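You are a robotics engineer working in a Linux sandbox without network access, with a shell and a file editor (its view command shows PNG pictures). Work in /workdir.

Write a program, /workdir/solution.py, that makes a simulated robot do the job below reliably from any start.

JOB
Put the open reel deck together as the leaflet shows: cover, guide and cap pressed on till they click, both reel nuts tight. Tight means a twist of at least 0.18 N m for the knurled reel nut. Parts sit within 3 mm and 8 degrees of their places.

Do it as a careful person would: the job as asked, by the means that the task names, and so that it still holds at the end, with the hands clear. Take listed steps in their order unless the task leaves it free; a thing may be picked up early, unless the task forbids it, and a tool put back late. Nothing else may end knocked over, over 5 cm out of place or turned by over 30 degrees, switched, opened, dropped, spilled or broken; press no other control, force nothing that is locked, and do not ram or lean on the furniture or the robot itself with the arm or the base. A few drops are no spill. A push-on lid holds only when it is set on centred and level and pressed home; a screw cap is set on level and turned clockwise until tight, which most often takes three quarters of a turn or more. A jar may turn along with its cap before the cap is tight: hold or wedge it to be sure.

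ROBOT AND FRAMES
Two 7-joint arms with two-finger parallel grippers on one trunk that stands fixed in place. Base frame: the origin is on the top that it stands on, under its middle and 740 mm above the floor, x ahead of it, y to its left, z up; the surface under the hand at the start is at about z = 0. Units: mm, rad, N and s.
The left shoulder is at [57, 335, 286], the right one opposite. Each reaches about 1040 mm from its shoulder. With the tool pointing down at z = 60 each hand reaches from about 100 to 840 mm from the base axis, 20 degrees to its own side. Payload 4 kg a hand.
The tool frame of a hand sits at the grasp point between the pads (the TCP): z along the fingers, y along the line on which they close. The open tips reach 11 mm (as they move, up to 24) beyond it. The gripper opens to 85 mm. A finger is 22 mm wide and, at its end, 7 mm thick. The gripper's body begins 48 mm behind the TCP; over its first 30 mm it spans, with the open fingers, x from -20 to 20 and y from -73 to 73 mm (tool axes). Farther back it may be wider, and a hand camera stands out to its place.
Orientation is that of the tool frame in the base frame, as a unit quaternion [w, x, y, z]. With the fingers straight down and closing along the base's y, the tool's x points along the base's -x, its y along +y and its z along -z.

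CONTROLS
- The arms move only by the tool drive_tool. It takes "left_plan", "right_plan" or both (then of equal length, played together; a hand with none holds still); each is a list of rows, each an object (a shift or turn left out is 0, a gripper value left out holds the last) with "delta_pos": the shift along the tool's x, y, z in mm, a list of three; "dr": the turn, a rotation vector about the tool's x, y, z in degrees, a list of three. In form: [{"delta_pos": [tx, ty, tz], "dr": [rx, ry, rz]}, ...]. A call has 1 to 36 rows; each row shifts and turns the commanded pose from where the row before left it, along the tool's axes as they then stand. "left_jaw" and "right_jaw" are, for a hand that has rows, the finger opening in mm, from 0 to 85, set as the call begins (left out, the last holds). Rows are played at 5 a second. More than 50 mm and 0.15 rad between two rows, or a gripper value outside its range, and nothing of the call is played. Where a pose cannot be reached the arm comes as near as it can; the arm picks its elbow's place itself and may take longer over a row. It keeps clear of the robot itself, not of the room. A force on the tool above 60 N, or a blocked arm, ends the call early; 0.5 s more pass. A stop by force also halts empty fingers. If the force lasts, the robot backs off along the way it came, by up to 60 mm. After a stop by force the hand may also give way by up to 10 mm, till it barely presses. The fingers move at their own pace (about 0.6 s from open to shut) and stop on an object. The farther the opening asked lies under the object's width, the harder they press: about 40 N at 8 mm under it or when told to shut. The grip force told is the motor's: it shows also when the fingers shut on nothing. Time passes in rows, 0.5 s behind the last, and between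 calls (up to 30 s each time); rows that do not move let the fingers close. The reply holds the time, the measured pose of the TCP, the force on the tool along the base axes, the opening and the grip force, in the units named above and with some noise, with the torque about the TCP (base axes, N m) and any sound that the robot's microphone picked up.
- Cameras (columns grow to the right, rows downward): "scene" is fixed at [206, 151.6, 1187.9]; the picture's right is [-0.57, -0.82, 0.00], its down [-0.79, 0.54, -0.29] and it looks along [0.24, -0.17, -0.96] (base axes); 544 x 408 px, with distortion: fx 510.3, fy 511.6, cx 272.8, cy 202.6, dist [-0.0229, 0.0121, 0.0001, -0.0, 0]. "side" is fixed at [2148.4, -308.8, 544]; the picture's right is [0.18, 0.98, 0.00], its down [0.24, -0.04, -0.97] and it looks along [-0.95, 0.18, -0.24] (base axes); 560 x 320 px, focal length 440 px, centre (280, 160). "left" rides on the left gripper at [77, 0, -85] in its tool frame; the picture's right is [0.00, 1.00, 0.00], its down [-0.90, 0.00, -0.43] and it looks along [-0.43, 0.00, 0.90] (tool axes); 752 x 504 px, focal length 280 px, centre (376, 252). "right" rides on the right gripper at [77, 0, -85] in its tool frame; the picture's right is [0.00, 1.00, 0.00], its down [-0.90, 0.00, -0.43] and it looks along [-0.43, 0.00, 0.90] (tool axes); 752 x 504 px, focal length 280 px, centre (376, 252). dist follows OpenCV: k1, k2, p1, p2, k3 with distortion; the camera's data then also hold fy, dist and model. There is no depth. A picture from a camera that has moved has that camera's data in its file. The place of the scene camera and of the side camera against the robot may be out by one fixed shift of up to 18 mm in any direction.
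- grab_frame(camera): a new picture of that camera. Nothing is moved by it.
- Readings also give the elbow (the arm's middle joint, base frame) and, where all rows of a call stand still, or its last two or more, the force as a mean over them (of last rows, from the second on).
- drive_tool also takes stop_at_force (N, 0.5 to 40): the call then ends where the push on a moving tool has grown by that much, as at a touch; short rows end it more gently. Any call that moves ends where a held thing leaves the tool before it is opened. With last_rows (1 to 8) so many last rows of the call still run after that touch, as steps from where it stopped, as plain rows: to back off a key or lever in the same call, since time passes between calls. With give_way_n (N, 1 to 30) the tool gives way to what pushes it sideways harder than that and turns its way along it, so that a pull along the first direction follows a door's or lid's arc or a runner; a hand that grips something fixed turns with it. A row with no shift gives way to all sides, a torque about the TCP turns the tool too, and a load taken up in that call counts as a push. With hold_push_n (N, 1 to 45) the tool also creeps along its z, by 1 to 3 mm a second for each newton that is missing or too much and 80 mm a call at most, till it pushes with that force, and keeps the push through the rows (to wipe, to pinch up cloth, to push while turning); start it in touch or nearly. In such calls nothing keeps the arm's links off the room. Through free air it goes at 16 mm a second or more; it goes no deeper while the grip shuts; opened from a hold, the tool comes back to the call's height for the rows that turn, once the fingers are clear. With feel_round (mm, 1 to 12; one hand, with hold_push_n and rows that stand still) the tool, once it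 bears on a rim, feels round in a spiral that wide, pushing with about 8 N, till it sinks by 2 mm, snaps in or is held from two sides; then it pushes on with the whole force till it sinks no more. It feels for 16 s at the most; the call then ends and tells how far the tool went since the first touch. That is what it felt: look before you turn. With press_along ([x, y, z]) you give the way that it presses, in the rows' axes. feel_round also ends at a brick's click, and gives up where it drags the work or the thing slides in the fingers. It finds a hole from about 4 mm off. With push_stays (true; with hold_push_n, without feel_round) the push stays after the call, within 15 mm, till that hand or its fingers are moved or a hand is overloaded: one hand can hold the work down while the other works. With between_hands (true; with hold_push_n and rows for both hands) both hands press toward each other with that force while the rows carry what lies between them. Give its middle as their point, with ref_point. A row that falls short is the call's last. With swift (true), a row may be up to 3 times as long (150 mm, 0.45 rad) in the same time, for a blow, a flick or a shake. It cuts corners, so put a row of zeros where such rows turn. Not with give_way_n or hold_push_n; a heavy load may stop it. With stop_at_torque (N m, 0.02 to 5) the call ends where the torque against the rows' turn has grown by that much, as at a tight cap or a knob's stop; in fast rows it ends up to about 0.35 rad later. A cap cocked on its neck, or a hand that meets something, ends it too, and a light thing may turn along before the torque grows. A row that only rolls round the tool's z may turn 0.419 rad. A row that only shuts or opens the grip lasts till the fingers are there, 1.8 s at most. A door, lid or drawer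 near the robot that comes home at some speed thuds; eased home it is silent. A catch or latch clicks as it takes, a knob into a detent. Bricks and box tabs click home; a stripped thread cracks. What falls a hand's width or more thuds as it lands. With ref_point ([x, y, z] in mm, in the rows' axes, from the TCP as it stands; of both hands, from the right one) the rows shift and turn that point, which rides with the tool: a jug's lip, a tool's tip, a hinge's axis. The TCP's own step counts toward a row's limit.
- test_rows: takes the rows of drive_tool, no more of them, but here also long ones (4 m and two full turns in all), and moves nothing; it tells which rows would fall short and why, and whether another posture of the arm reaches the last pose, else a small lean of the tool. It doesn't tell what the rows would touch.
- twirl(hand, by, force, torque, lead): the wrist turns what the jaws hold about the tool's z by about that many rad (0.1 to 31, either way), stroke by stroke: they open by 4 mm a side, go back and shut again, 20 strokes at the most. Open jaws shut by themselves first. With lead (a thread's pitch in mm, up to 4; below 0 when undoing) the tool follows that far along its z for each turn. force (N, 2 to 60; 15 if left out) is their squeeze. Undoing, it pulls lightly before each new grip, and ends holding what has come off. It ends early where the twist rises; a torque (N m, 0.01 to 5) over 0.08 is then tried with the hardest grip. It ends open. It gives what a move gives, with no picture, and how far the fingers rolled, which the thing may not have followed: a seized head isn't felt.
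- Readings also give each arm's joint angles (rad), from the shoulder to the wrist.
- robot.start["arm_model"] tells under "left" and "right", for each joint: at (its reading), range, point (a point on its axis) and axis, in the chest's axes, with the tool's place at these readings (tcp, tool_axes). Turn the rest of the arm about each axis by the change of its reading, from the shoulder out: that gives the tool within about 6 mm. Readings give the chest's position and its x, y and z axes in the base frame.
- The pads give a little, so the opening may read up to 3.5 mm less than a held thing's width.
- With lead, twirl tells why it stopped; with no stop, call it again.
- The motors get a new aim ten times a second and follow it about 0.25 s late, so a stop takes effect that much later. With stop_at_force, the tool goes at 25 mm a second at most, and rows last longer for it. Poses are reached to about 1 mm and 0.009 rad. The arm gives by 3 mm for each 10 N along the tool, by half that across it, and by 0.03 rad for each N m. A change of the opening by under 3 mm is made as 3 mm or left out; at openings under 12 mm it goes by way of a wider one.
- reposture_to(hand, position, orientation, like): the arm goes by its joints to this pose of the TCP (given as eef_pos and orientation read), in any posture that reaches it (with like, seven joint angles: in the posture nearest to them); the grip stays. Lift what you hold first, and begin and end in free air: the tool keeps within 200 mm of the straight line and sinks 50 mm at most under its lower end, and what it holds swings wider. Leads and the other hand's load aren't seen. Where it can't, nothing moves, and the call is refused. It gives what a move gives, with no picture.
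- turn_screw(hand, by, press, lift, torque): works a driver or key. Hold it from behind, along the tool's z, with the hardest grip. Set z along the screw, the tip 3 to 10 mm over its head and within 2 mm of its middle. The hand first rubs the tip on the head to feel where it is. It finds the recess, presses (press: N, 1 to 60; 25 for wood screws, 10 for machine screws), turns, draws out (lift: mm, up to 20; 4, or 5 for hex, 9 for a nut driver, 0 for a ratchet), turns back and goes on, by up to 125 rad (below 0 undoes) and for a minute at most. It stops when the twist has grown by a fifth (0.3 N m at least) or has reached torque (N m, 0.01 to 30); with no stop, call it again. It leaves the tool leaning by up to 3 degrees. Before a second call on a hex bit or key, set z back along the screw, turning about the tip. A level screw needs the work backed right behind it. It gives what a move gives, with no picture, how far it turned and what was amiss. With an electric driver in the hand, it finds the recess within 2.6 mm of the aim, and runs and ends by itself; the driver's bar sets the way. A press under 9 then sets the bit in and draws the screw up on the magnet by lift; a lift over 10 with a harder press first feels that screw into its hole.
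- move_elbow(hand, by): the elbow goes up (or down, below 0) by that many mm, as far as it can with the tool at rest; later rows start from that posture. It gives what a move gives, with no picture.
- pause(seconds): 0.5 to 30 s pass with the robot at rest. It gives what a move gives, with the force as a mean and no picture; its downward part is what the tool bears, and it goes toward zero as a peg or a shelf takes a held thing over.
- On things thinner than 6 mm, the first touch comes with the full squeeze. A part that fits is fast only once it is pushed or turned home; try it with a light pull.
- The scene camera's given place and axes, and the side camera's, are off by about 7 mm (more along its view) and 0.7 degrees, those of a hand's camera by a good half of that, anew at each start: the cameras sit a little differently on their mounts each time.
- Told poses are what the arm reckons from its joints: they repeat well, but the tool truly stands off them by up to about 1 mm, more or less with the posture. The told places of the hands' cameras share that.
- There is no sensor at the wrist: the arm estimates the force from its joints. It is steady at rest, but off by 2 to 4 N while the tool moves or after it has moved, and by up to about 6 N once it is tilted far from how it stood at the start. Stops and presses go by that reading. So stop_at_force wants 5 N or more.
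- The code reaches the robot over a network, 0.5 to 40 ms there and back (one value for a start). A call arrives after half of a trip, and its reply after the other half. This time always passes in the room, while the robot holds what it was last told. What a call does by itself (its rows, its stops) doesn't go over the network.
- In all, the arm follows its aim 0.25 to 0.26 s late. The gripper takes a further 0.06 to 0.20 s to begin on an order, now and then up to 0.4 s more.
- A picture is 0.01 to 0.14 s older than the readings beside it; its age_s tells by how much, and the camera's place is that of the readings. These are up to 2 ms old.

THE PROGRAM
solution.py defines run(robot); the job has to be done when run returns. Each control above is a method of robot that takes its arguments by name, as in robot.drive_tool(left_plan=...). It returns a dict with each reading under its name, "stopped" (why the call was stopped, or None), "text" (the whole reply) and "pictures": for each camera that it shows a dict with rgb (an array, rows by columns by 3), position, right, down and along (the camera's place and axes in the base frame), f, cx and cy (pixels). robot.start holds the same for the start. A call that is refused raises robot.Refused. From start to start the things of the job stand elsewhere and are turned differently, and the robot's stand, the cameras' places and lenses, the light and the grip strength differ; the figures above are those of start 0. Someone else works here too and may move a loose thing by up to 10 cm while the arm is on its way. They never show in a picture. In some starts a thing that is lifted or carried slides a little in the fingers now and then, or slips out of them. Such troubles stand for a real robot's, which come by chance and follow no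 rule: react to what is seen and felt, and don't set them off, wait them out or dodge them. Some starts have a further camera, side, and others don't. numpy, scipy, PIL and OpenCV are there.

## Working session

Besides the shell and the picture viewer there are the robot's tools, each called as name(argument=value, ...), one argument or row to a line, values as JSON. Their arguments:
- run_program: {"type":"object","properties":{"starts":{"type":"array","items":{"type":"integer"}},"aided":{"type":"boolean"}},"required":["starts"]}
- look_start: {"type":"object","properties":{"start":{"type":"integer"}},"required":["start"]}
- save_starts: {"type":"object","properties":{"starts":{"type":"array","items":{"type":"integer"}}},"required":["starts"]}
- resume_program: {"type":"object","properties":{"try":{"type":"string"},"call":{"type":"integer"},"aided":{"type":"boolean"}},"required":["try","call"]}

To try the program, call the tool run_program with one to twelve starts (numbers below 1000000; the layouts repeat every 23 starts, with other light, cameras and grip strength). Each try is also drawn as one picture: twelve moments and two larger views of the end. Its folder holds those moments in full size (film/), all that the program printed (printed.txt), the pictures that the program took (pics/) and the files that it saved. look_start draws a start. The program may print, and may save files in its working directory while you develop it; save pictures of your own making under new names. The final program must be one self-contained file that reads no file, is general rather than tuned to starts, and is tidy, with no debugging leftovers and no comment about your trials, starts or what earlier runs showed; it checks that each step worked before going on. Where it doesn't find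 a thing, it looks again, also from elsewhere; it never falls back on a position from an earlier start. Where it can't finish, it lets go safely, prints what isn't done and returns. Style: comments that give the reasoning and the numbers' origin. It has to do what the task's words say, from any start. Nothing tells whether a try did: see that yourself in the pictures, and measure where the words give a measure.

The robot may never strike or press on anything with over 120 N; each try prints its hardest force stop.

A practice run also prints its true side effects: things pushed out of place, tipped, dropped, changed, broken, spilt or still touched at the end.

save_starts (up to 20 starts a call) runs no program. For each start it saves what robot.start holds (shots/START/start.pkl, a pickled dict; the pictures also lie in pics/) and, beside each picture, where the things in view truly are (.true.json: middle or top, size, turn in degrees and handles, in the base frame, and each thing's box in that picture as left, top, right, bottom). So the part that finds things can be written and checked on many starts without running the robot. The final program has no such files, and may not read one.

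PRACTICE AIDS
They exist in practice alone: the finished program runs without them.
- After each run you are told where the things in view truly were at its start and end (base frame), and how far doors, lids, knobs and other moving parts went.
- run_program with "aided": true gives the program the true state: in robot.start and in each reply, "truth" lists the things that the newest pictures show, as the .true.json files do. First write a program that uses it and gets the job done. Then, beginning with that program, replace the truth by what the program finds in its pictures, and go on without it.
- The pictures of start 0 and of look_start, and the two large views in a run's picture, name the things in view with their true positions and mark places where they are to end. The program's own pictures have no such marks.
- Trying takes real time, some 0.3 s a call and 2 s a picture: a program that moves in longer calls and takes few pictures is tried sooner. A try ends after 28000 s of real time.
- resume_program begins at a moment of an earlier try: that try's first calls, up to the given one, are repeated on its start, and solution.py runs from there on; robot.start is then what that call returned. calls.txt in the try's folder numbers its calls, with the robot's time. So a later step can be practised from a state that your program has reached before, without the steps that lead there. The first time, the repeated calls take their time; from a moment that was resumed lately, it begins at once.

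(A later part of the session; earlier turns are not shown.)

resume_program(
  try="019_start59",
  call=403,
  aided=true,
)

```text
start 59: the program ran to its end; ended at 1387 s after 76 calls; force stops 0; side effects: none; picture: runs/025_start59/film.png
truly, at the start (base frame, mm): open reel deck middle [450.0, -49.0, 53.0], turned 39.0 degrees; reel platter middle [119.0, -249.0, 16.0], turned 129.0 degrees; silver tape reel middle [156.0, -196.0, 50.0], turned 24.0 degrees; reel platter middle [760.0, 351.0, 7.0], turned 17.0 degrees; empty red reel middle [619.0, 244.0, 50.0], turned 65.0 degrees; rubber pinch roller middle [703.0, 256.0, 16.0], turned 118.0 degrees; knurled reel nut middle [153.0, -128.0, 18.0], turned -143.0 degrees; knurled reel nut middle [847.0, 211.0, 9.0], turned 16.0 degrees; roller cap middle [355.0, -320.0, 16.0], turned 56.0 degrees; brass tape guide middle [348.0, -274.0, 18.0], turned 123.0 degrees; head cover middle [620.0, 121.0, 21.0], turned -32.0 degrees; reel deck leaflet middle [234.0, 225.0, 133.0], turned 44.0 degrees; roller board middle [672.0, 191.0, 27.0], turned 45.0 degrees; reel board middle [207.0, -250.0, 27.0], turned 44.0 degrees
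truly, at the end (base frame, mm): open reel deck middle [450.0, -49.0, 53.0], turned 39.0 degrees; reel platter middle [358.0, -63.0, 77.0], turned 127.0 degrees; silver tape reel middle [358.0, -63.0, 90.0], turned 40.0 degrees; reel platter middle [482.0, 38.0, 77.0], turned 55.0 degrees; empty red reel middle [482.0, 38.0, 90.0], turned 39.0 degrees; rubber pinch roller middle [552.0, -51.0, 77.0], turned -82.0 degrees; knurled reel nut middle [358.0, -63.0, 104.0], turned 92.0 degrees; knurled reel nut middle [482.0, 38.0, 104.0], turned -56.0 degrees; roller cap middle [552.0, -51.0, 91.0], turned 136.0 degrees; brass tape guide middle [421.0, -148.0, 79.0], turned -92.0 degrees; head cover middle [485.0, -92.0, 80.0], turned 39.0 degrees; roller board middle [672.0, 191.0, 27.0], turned 45.0 degrees; reel deck leaflet middle [234.0, 225.0, 133.0], turned 44.0 degrees; reel board middle [208.0, -251.0, 27.0], turned 44.0 degrees; blue synth plug middle [662.0, 407.0, 7.0], turned 45.0 degrees
supply nut 1 0.011:-0.08 0.015:-0.08 0.023:-0.08 0.031:-0.08 0.037:-0.15 0.048:-0.21 0.058:-0.15 0.066:-0.19 0.074:-0.23 0.081:-0.21 0.089:-0.20 0.097:-0.17 0.105:-0.12 0.115:-0.10 0.126:-0.25 0.136:-0.25 0.272:-0.06 0.280:0.17 0.290:0.01 0.296:0.06 0.304:0.09 0.312:0.10 0.322:0.08 0.332:0.12 0.336:0.00 0.346:-0.08
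take-up nut -1 -0.002:-0.23 -0.006:-0.30 -0.020:-0.14 -0.023:-0.10 -0.029:-0.19 -0.041:-0.27 -0.053:-0.24 -0.053:-0.20 -0.068:-0.42 -0.076:-0.20 -0.080:-0.14 -0.088:-0.12 -0.095:-0.05 -0.111:-0.20 -0.113:-0.13 -0.125:-0.12 -0.277:0.02 -0.279:0.02 -0.289:-0.14 -0.297:-0.07 -0.303:-0.13 -0.311:-0.30 -0.316:-0.16 -0.324:-0.25 -0.335:-0.22 -0.342:-0.26
cpu 5 pics 4
```

```bash
cd /workdir && wc -l src/*.py dev/*.py && cat dev/build.py && cat dev/trace.py
```

```text
   164 src/10_geometry.py
   103 src/20_robot_model.py
   261 src/30_vision.py
   137 src/40_models.py
    79 src/50_world.py
   251 src/60_arm.py
   115 src/70_survey.py
   282 src/72_finding.py
   251 src/75_planning.py
   237 src/80_handling.py
   116 src/90_job.py
    14 dev/b_drag.py
    17 dev/b_twist.py
    44 dev/ba.py
    44 dev/ba2.py
     7 dev/build.py
    30 dev/chaos.py
    11 dev/closeset.py
    15 dev/cut.py
    42 dev/cut2.py
    10 dev/d1.py
     8 dev/d2.py
     6 dev/d3.py
    36 dev/d4.py
    16 dev/d5.py
    11 dev/d6.py
    27 dev/dbgroute.py
    22 dev/dry.py
    15 dev/e1.py
    37 dev/e2.py
    13 dev/f1.py
    22 dev/f2.py
    10 dev/f3.py
    10 dev/f4.py
    19 dev/f5.py
    19 dev/f6.py
     7 dev/f7.py
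    28 dev/fake.py
    14 dev/g1.py
     7 dev/g2.py
    14 dev/g3.py
    15 dev/g4.py
     8 dev/h1.py
    10 dev/h2.py
    14 dev/leaf.py
    87 dev/lib0.py
    21 dev/mkresume.py
    72 dev/p1.py
     0 dev/p1t.py
    76 dev/p2.py
     7 dev/q1.py
    20 dev/q2.py
    28 dev/q3.py
    31 dev/replay.py
     9 dev/t1.py
    14 dev/t10.py
    26 dev/t11.py
    14 dev/t12.py
    34 dev/t13.py
    11 dev/t14.py
    31 dev/t15.py
    11 dev/t16.py
     8 dev/t17.py
    22 dev/t18.py
     6 dev/t19.py
    18 dev/t2.py
    19 dev/t3.py
    13 dev/t4.py
    23 dev/t5.py
     6 dev/t6.py
    14 dev/t7.py
    11 dev/t8.py
     9 dev/t9.py
    81 dev/trace.py
     6 dev/truth.py
    20 dev/tworld.py
    34 dev/viz.py
    10 dev/vw.py
  3410 total
"""concatenate src modules (+ optional dev extras) into solution.py"""
import glob,sys
def text(extra=(),skip=()):
    files=[f for f in sorted(glob.glob('/workdir/src/*.py')) if not any(k in f for k in skip)]
    return ''.join(open(f).read() for f in files)+''.join('\n\n'+open(f).read() for f in extra)
if __name__=='__main__':
    out=text(sys.argv[1:]); compile(out,'solution.py','exec'); open('/workdir/solution.py','w').write(out); print(len(out.splitlines()),'lines')
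import pickle, time, copy
import builtins
LOG=open('log.txt','w')
def print(*a,**k):
    builtins.print(*a,file=LOG,flush=True)
    if len(a)==1 and not str(a[0]).startswith(' '): builtins.print(*a)
np.set_printoptions(precision=1,suppress=True,linewidth=200)
KINDS={'head cover':COVER,'rubber pinch roller':ROLLER,'brass tape guide':GUIDE,'roller cap':CAP,'reel platter':PLATTER,'knurled reel nut':NUT,'silver tape reel':REEL,'empty red reel':REEL}
S=dict(hole=0,truth=None,n=0,rec=[],views=[],t0=time.process_time())
def tilt(T): return round(np.degrees(np.arccos(np.clip(T[2,2],-1,1))))
def vs(part,T):
    c=[t for t in S['truth'] or [] if KINDS.get(t['name']) is part.kind and (part.kind is not REEL or part.name[:3] in t['name'])]
    if not c or T is None: return ''
    t=min(c,key=lambda t:norm(np.array(t['centre'])-T[:3,3])); return f"true-est {np.array(t['centre'])-T[:3,3]} tilt {t['tilt']}"
def state(world):
    return dict(deck=world.deck,leaflet=world.leaflet,boards=list(world.boards),parts=[(p.T,p.fitted,p.last_seen,list(p.shunned)) for p in world.parts],
      arms=[dict(deck=a.deck,mount=a.lens.mount,gains=a.lens.gains,T=a.T,aim=a.aim,q=a.q,width=a.width,jaw=a.jaw,held=a.held and a.held.name,in_hand=a.in_hand) for a in world.arms])
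_look=Arm.look
def look(self):
    r=self.robot.grab_frame(camera=self.hand); S['truth']=r.get('truth'); S['n']+=1; p=r['pictures'][self.hand]
    S['views'].append(dict(picture={k:v for k,v in p.items() if k!='rgb'},hand=self.hand,width=self.width,truth=S['truth']))
    return View(p,self.lens,finger_solids(self.width))
Arm.look=look
def wrap(name,after,record=False):
    f=globals()[name]
    def g(*a,**k):
        w=a[0] if isinstance(a[0],World) else a[0].world if isinstance(a[0],Arm) else a[0].arm.world if isinstance(a[0],Plan) else None
        n=S['n']; st=state(w) if record else None
        try: r=f(*a,**k)
        finally:
            if record: S['rec'].append(dict(fn=name,state=st,views=(n,S['n']),args=[x.name if isinstance(x,Part) else x.hand if isinstance(x,Arm) else x if isinstance(x,np.ndarray) else None for x in a]))
        after(r,*a,**k); return r
    globals()[name]=g
def now(arm): return f"t{arm.reply['time']:.0f} #{S['n']}"
def rel(arm,part): P=inv(arm.deck@part.seat.T)@arm.T@arm.in_hand; return f'{P[:3,3]} F {arm.force}'
_s=sightings
def sightings(world,part,spots,views,ways,count=1):
    t=time.process_time(); r=_s(world,part,spots,views,ways,count); S['last']=[float(round(float(s),2)) for _,s in r]
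    if count>1:
        S['rec'].append(dict(fn='sightings',state=state(world),views=(S['n']-2,S['n']),args=[part.name,spots.mean(0)]))
        print('  search',part.name,spots.mean(0)[:2],S['last'],r and vs(part,r[0][0]),f"#{S['n']} cpu {time.process_time()-t:.0f}")
    return r
_h=open_end
def open_end(*a):
    r=_h(*a); S['hole']=round(r,1); return r
_ts=take_stock
def take_stock(w,*a):
    keep=S['last']; before=[p.T for p in w.parts]; _ts(w,*a); S['last']=keep
    for p,T in zip(w.parts,before):
        if T is not None and p.T is not None and gap(T,p.T)[0]>4: print('   neighbour moved',p.name,round(gap(T,p.T)[0]),vs(p,p.T))
wrap('inspect',lambda r,arm,part,T,**k:print(f"  inspect {arm.hand[0]} {part.name} {r} {S['last']} n{S['n']-S['rec'][-1]['views'][0]}",*([f"shift {gap(T,part.T)[0]:.1f} tilt {tilt(part.T)}",f"hole {S['hole']}"*(part.kind in(CAP,GUIDE,COVER))] if r else []),vs(part,part.T if r else T),now(arm)),True)
wrap('plan_pick',lambda r,arm,part,goals=None:print(f'{part.name}: {arm.hand}',r and f"{r.goal} pitch {180-tilt(r.grasp)} w {r.width:.0f}/{r.opening:.0f} cost {r.cost:.0f}"),True)
_ll=last_look
def last_look(arm,part):
    T=part.T; r=_ll(arm,part)
    if not r or gap(T,part.T)[0]>1.2: print('  last look',r,part.T[:3,3]-T[:3,3],vs(part,part.T),now(arm))
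    return r
wrap('last_look',lambda *a:None,True)
_ch=check_hold
def check_hold(arm,view):
    G=arm.in_hand; S['part']=arm.held; _ch(arm,view)
    print(f'  hold w {arm.width} d {arm.in_hand[:3,3]-G[:3,3]} r {np.degrees(rotvec(arm.in_hand@inv(G)))}',vs(arm.held,arm.T@arm.in_hand),now(arm))
wrap('check_hold',lambda *a:None,True)
wrap('check_deck',lambda r,arm,view:print('  deck NOT SEEN' if r is None else f'  deck d {place(inv(arm.deck@arm.held.seat.T)@r@arm.deck@arm.held.seat.T,0,0,0)[:2]}'))
wrap('lower',lambda r,arm,goal,P:print(f'  lower {goal}',(inv(P)@arm.T@arm.in_hand)[:3,3] if goal!=SEAT else rel(arm,S['part']),'touch'*bool(arm.reply['stopped'])))
wrap('push_down',lambda r,arm,force,**k:print(f'  {"feel" if k else "push"} {force}',rel(arm,S['part']),'SNAP'*arm.snapped,(arm.reply['stopped'] or '').split('): ')[-1].split('; the comm')[0][:150]))
_call=Arm.call
def call(self,control,**k):
    try: return _call(self,control,**k)
    finally:
        r=self.reply; heard=[l for l in r['text'].split('\n') if l.startswith('heard') and 'snap' not in l]
        if heard: print('  ',heard,now(self))
        if r['stopped'] and control!='twirl' and 'feel_round' not in k and not ('stop_at_force' in k and 'touch' in r['stopped']): print('   STOP',r['stopped'][:150],self.force,now(self))
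        if control=='twirl': print('  twirl',rel(self,S['part']),r.get('fingers rolled'),r['stopped'])
Arm.call=call
wrap('survey',lambda r,robot,world:print('survey missing',[p.name for p in world.parts if p.T is None],now(world.arms[0]),'cpu',round(time.process_time()-S['t0'])))
_run=run
def run(robot):
    try: _run(robot)
    finally:
        pickle.dump(dict(rec=S['rec'],views=S['views'],start={k:v for k,v in robot.start.items() if k!='pictures'}),open('trace.pkl','wb')); print(f"cpu {round(time.process_time()-S['t0'])} pics {S['n']}")
```

```bash
cd /workdir && cat src/90_job.py && cat src/60_arm.py
```

```text
# ---------------------------------------------------------------------------
# The job.
# ---------------------------------------------------------------------------

def measure(arm, part):
    """Have that arm take a close look of its own at the part, for each arm reckons a little differently."""
    arm.take_turn()
    if part.seen_by is not arm and not inspect(arm, part, part.T):
        part.lose(part.T)
        raise Trouble(f'the {part.name} is not where it was')


def measured_plan(arm, part, goals):
    measure(arm, part)
    return plan_pick(arm, part, goals)


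def best_plan(world, part, goals=GOALS):
    """The nearer arm's plan, unless that is dear and the other arm has a cheaper one."""
    first, second = sorted(world.arms_near(part.T[:3, 3]), key=lambda arm: arm is not part.seen_by)
    plan = measured_plan(first, part, goals)
    if plan and plan.cost < 7:
        return plan
    second.take_turn()
    other = plan_pick(second, part, goals)
    if other and (plan is None or other.cost < plan.cost - 2):
        return measured_plan(second, part, goals) or measured_plan(first, part, goals)
    return plan and measured_plan(first, part, goals)


def next_part(world):
    """The part whose turn it is. Within a step, a reel that lies on the deck goes first, for it is
    under the other one's place."""
    waiting = [part for part in world.parts if not part.fitted]
    return min(waiting, key=lambda part: (part.step, part.T is None or part.T[2, 3] < PLATE), default=None)


def carry_out(plan, part):
    """Pick the part and deliver it; if that keeps failing, set it down for a fresh grip."""
    pick(plan, part)
    for _ in range(3):
        try:
            return deliver(plan.arm, plan)
        except Trouble as trouble:
            if plan.arm.held is None:
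                raise
            print(f'{trouble}; trying again')
    plan.goal = UPRIGHT
    deliver(plan.arm, plan)


def make_room(world, part):
    """No hand gets at the part. One after the other: try the grips that have failed once more; move
    a reel that is beside it onto the deck; allow grips with next to no room; draw it elsewhere."""
    if part.shunned:
        part.shunned = []
        return
    for reel in world.known([part]):
        if reel.kind is REEL and not reel.fitted and reel.T[2, 3] < PLATE and gap(reel.T, part.T)[0] < 160:
            if plan := best_plan(world, reel, [UPRIGHT]):
                return carry_out(plan, reel)
    part.cornered = not part.cornered
    if not part.cornered:
        for arm in world.arms_near(part.T[:3, 3]):
            arm.take_turn()
            if plan_drag(arm, part):
                measure(arm, part)
                if way := plan_drag(arm, part):
                    return drag(arm, part, *way)
        raise Trouble(f'no hand gets at the {part.name}')


def advance(world, part, attempt):
    """One action for the sake of that part. If it sits loose on its post, it is by turns made fast
    as it is, and taken off and put on again."""
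    if part.T is None:
        track_down(world, part)
    if attempt % 2 == 0 and (part.seat.clicks or part.kind is NUT) and part.is_near_seat(world.deck, part.seat.entered):
        make_fast(part.seen_by or world.arms_near(part.T[:3, 3])[0], part)
    elif plan := best_plan(world, part):
        carry_out(plan, part)
    else:
        make_room(world, part)


def let_go(world):
    """Set down whatever a hand still holds, gently and where it is."""
    for arm in world.arms:
        if arm.held:
            arm.glide(pose(-(arm.T @ arm.in_hand)[2, 3] * Z) @ arm.aim, 4, stop_at_force=TOUCH)
            arm.release(arm.width + 10)


def run(robot):
    world = World()
    world.arms = [Arm(robot, hand, world) for hand in ('right', 'left')]
    try:
        survey(robot, world)
        picks = collections.Counter()
        while part := next_part(world):
            picks[part] += 1
            if picks[part] > 14:
                raise GiveUp(f'the {part.name} could not be fitted')
            try:
                advance(world, part, picks[part])
            except Trouble as trouble:
                print(f'{trouble}; trying again')
                let_go(world)
    except (GiveUp, Trouble) as trouble:
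        print(trouble)
    for arm in world.arms:
        arm.retire()
    missing = [part.name for part in world.parts if not part.fitted]
    print('Not done: ' + ', '.join(missing) if missing else 'The deck is put together.')


# ---------------------------------------------------------------------------
# Moving an arm clear of everything that is known.
# ---------------------------------------------------------------------------

class Trouble(Exception):
    """A step did not go as planned."""


class GiveUp(Exception):
    """The job cannot be finished."""


class Arm:
    """One arm with its gripper and camera."""

    ROOM = 14           # mm kept between the hand and anything else on the way
    LINK_ROOM = 4       # the links' balls are roomy already

    def __init__(self, robot, hand, world):
        self.robot, self.hand, self.world = robot, hand, world
        self.chain, self.lens = Chain(robot.start, hand), Lens()
        self.deck = None            # the deck's pose by this arm's own reckoning
        self.held = None            # the part in the fingers ...
        self.in_hand = None         # ... and its pose in the tool frame
        self.snapped = False        # whether a push fit was heard to snap on, and not to pop off again
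        self.note(robot.start)
        self.aim = self.T           # the commanded pose, from which the rows count
        self.jaw = self.width

    def note(self, reply):
        w, x, y, z = reply[self.hand + '_orientation']
        self.T = pose(reply[self.hand + '_eef_pos'], Rotation.from_quat([x, y, z, w]).as_matrix())
        self.q = np.array(reply[self.hand + '_joint angles'])
        self.width, self.force = reply[self.hand + '_width'], np.array(reply[self.hand + '_ft_force'])
        self.reply = reply
        return reply

    def call(self, control, **arguments):
        try:
            reply = self.note(getattr(self.robot, control)(**arguments))
        except self.robot.Refused as refusal:
            raise Trouble(f'{control} was refused: {refusal}') from None
        for sound in re.findall('snap|pop', ''.join(re.findall('heard:.*', reply['text']))):
            self.snapped = sound == 'snap'
        if reply['stopped'] or control != 'drive_tool' or 'hold_push_n' in arguments:
            self.aim = self.T
        if self.held and self.jaw == 0 and (self.width < self.held.kind.least_width
                                            or 'left the tool' in (reply['stopped'] or '')):
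            part, self.held = self.held, None
            part.lose(self.T @ self.in_hand)
            raise Trouble(f'the {part.name} left the fingers')
        return reply

    def drive(self, poses, jaw=None, **options):
        """Play poses as rows; returns why the arm stopped early, or None."""
        if jaw is not None:
            self.jaw = options[self.hand + '_jaw'] = float(np.clip(jaw, 0, 85))
        for i in range(0, len(poses), 36):
            rows = []
            for T in poses[i:i + 36]:
                step, self.aim = inv(self.aim) @ T, T
                rows.append({'delta_pos': step[:3, 3].tolist(), 'dr': (rotvec(step) / DEG).tolist()})
            stopped = self.call('drive_tool', **{self.hand + '_plan': rows}, **options)['stopped']
            if stopped:
                return stopped
        return None

    def grip(self, jaw):
        """Set the opening and wait for the fingers, which may start 0.6 s late."""
        self.drive([self.aim] * 3, jaw)

    def shut(self):
        self.drive([self.aim] * 6, 0)

    def release(self, opening):
        """Open the fingers and draw them straight back."""
        if self.held:
            self.held.lose(self.T @ self.in_hand)
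        self.held = None
        self.grip(opening)
        self.glide(backed_off(self.aim))

    def glide(self, goal, step=12, **options):
        return self.drive(straight(self.aim, goal, step), **options)

    def trim(self, goal, within=0.4):
        """Even out what is left between the measured pose and goal, in free air."""
        for _ in range(3):
            distance, angle = gap(self.T, goal)
            if distance < within and angle < within / 50:
                return
            if distance > 2 or angle > 0.02:
                self.aim = self.T
                self.glide(goal)
            else:
                self.drive([self.aim @ inv(self.T) @ goal] * 2)
                self.aim = goal

    def look(self):
        picture = self.robot.grab_frame(camera=self.hand)['pictures'][self.hand]
        return View(picture, self.lens, finger_solids(self.width))

    # -- planning

    def balls(self):
        hand = hand_balls(round(self.width))
        return np.vstack([hand, balls_at(self.in_hand, self.held.kind.balls)]) if self.held else hand

    def as_solids(self):
        """This arm as an obstacle for the other one."""
        _, points, _ = self.chain.forward(self.q)
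        spine = [points[1], points[3], points[5], place(self.T, 0, 0, 25)]
        return [Solid(frame((a + b) / 2, b - a), (r, r, norm(b - a) / 2 + 30), True)
                for a, b, r in zip(spine, spine[1:], (65, 65, 110))]

    def follow(self, q, poses):
        """The postures that the arm will take along poses, if they are in reach and its links stay clear."""
        postures = []
        for T in poses:
            q = self.chain.solve(T, q)
            if q is None:
                return None
            postures.append(q)
        links = np.array([self.chain.link_balls(q) for q in postures])
        return postures if clearance(links, self.world.obstacles(self, links=True)).min() > self.LINK_ROOM else None

    def raised(self, T, height):
        """T lifted to that height, and drawn in or out as far as the arm's reach asks."""
        T = pose(Z * max(0, height - T[2, 3])) @ T
        out = self.chain.reach(T)
        level = np.sqrt(max(np.clip(norm(out), *REACH) ** 2 - out[2] ** 2, 1e4))
        return pose(unit(out * (1, 1, 0)) * (level - norm(out[:2]))) @ T

    def route(self, goal, q=None, start=None, balls=None, solids=None):
        """Poses to goal: up, across by the joints, down; as low as is clear. None if no way is."""
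        q, start = (self.q, self.aim) if q is None else (q, start)
        balls = self.balls() if balls is None else balls
        solids = solids or self.world.obstacles(self)
        ends = clearance(balls_at(np.array([start, goal]), balls), solids)
        step = 22 if self.held else 40
        for height in (0, 120, 160, 210, 280, 350):
            a, b = self.raised(start, height), self.raised(goal, height)
            up = self.follow(q, straight(start, a, step))
            far = self.chain.posture(b)
            if up is None or far is None:
                continue
            n = int(np.abs(far - up[-1]).max() / 0.05) + 2
            across = [self.chain.forward(q)[0] for q in np.linspace(up[-1], far, n)[1:-1]]
            fine = [start]
            for T in [a, *across, b, goal]:
                fine += straight(fine[-1], T, 8, 0.04)
            fine = np.array(fine)
            # Near the ends the way may be as narrow as the ends themselves are.
            away = [norm(fine[:, :3, 3] - T[:3, 3], axis=1) for T in (start, goal)]
            need = np.minimum(self.ROOM, np.minimum(*(e - 0.7 + 0.1 * d for e, d in zip(ends, away))))
            if (clearance(balls_at(fine[::2], balls), solids) < need[::2]).any():
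                continue
            path = eased(fine, step)
            if self.follow(q, path):
                return path
        return None

    def travel(self, *goals):
        """Go through free air to the first of goals to which there is a way; from the rest pose, if need be."""
        path = next(filter(None, map(self.route, goals)), None)
        if path is None:
            self.retire()
            path = next(filter(None, map(self.route, goals)), None)
        if path is None:
            raise Trouble(f'the {self.hand} arm finds no clear way')
        stopped = self.drive(path + path[-1:] * 3)      # still rows, for the arm to come to rest
        if stopped:
            raise Trouble(stopped)
        self.trim(path[-1], 2)

    def straighten(self, goal):
        """Go to goal by the joints, with the elbow up: least-motion moves let it wander off."""
        q = self.chain.posture(goal)
        if q is not None:
            x, y, z, w = Rotation.from_matrix(goal[:3, :3]).as_quat()
            self.call('reposture_to', hand=self.hand, position=goal[:3, 3].tolist(),
                      orientation=[w, x, y, z], like=q.tolist())

    def rest_pose(self):
        """High, turned out to the arm's own side and with the wrist's roll in mid range."""
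        out = turn(Z, np.sign(self.chain.shoulder[1]) * 25 * DEG)[:3, 0]
        return frame((self.chain.shoulder * (1, 1, 0) + 400 * out + 370 * Z), -Z, out)

    def retire(self):
        """Go to the rest pose; if no planned way leads there, straight up and then by the joints."""
        rest = self.rest_pose()
        if gap(self.T, rest)[0] < 20:
            return
        path = self.route(rest)
        if path is None or self.drive(path):
            self.glide(self.raised(self.T, rest[2, 3]), 25, stop_at_force=20)
        if path is None or abs(self.q[2]) > 0.2 or gap(self.T, rest)[0] > 20:
            self.straighten(rest)

    def viewpoints(self, target, distance, earlier=(), slant=10, fresh_roll=False, along=None):
        """Poses within reach from which the camera sees target above the fingers, the best first:
        with nothing in between, hardly farther than distance, about slant degrees off the vertical,
        from another side than the earlier views, and near at hand."""
        polar, azimuth, roll, farther = grid(np.array([1, 15, 28, 42, 55]) * DEG, *[np.arange(0, 360, 30) * DEG] * 2,
                                             [0, 45, 100]).T
        toward = np.column_stack([np.sin(polar) * np.cos(azimuth), np.sin(polar) * np.sin(azimuth), np.cos(polar)])
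        eyes = target + (distance + farther)[:, None] * toward
        poses = frame(eyes, -toward) @ turn(Z, roll) @ inv(CAMERA_IN_TOOL @ turn(X, 10 * DEG))
        out = self.chain.reach(poses)
        cost = (np.abs(polar / DEG - slant) / 12 + 3 * (1 + poses[:, 2, 2]) + farther / 25
                - 0.3 * poses[:, :3, 0] @ self.T[:3, 0] - 0.3 * (poses[:, :3, 0] * unit(out)).sum(1))
        for view in earlier:
            cost += 2.5 * np.maximum(0, 1 - norm(toward - unit(view.T[:3, 3] - target), axis=1) / 0.6)
            if fresh_roll:
                cost += 2 * np.maximum(0, poses[:, :3, 1] @ view.T[:3, 0]) ** 2
        if along is not None:
            cost += 12 * (0.6 - np.abs(toward @ along)).clip(0)
        blinds = [solid for solid in self.world.blinds() if solid.distance(*target) > 0]
        for point in target + grid([-7, 7], [-7, 7], [0]):
            cost += 2.5 * np.any([solid.entry(point, eyes - point) < 1 for solid in blinds], 0)
        cost[(norm(out, axis=1) < REACH[0]) | (norm(out, axis=1) > REACH[1])] = np.inf
        balls, solids = self.balls(), self.world.obstacles(self)
        for i in cheapest(cost):
            if clearance(balls_at(poses[i], balls), solids, 30) > self.ROOM + 6:
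                q = self.chain.posture(poses[i])
                if q is not None and abs(q[6]) < 2.7 and abs(q[5]) > 0.15 and self.follow(q, [poses[i]]):
                    yield poses[i]

    def take_turn(self):
        """Only one arm is over the table at a time."""
        for other in self.world.arms:
            if other is not self:
                other.retire()

    def look_at(self, target, distance, earlier=(), **wishes):
        self.take_turn()
        self.travel(*itertools.islice(self.viewpoints(target, distance, earlier, **wishes), 20))
        return self.look()


def eased(poses, step):
    """Pick rows from closely spaced poses, at most step mm apart and gentler at both ends."""
    cost = np.cumsum([0] + [max(d / step, a / 0.11) for d, a in map(gap, poses[:-1], poses[1:])])
    rows, last = [], 0
    while last < len(poses) - 1:
        pace = min(1, 0.3 + 0.4 * min(cost[last], cost[-1] - cost[last]))
        last = max(last + 1, np.searchsorted(cost, cost[last] + pace, 'right') - 1)
        rows.append(poses[last])
    return rows
```

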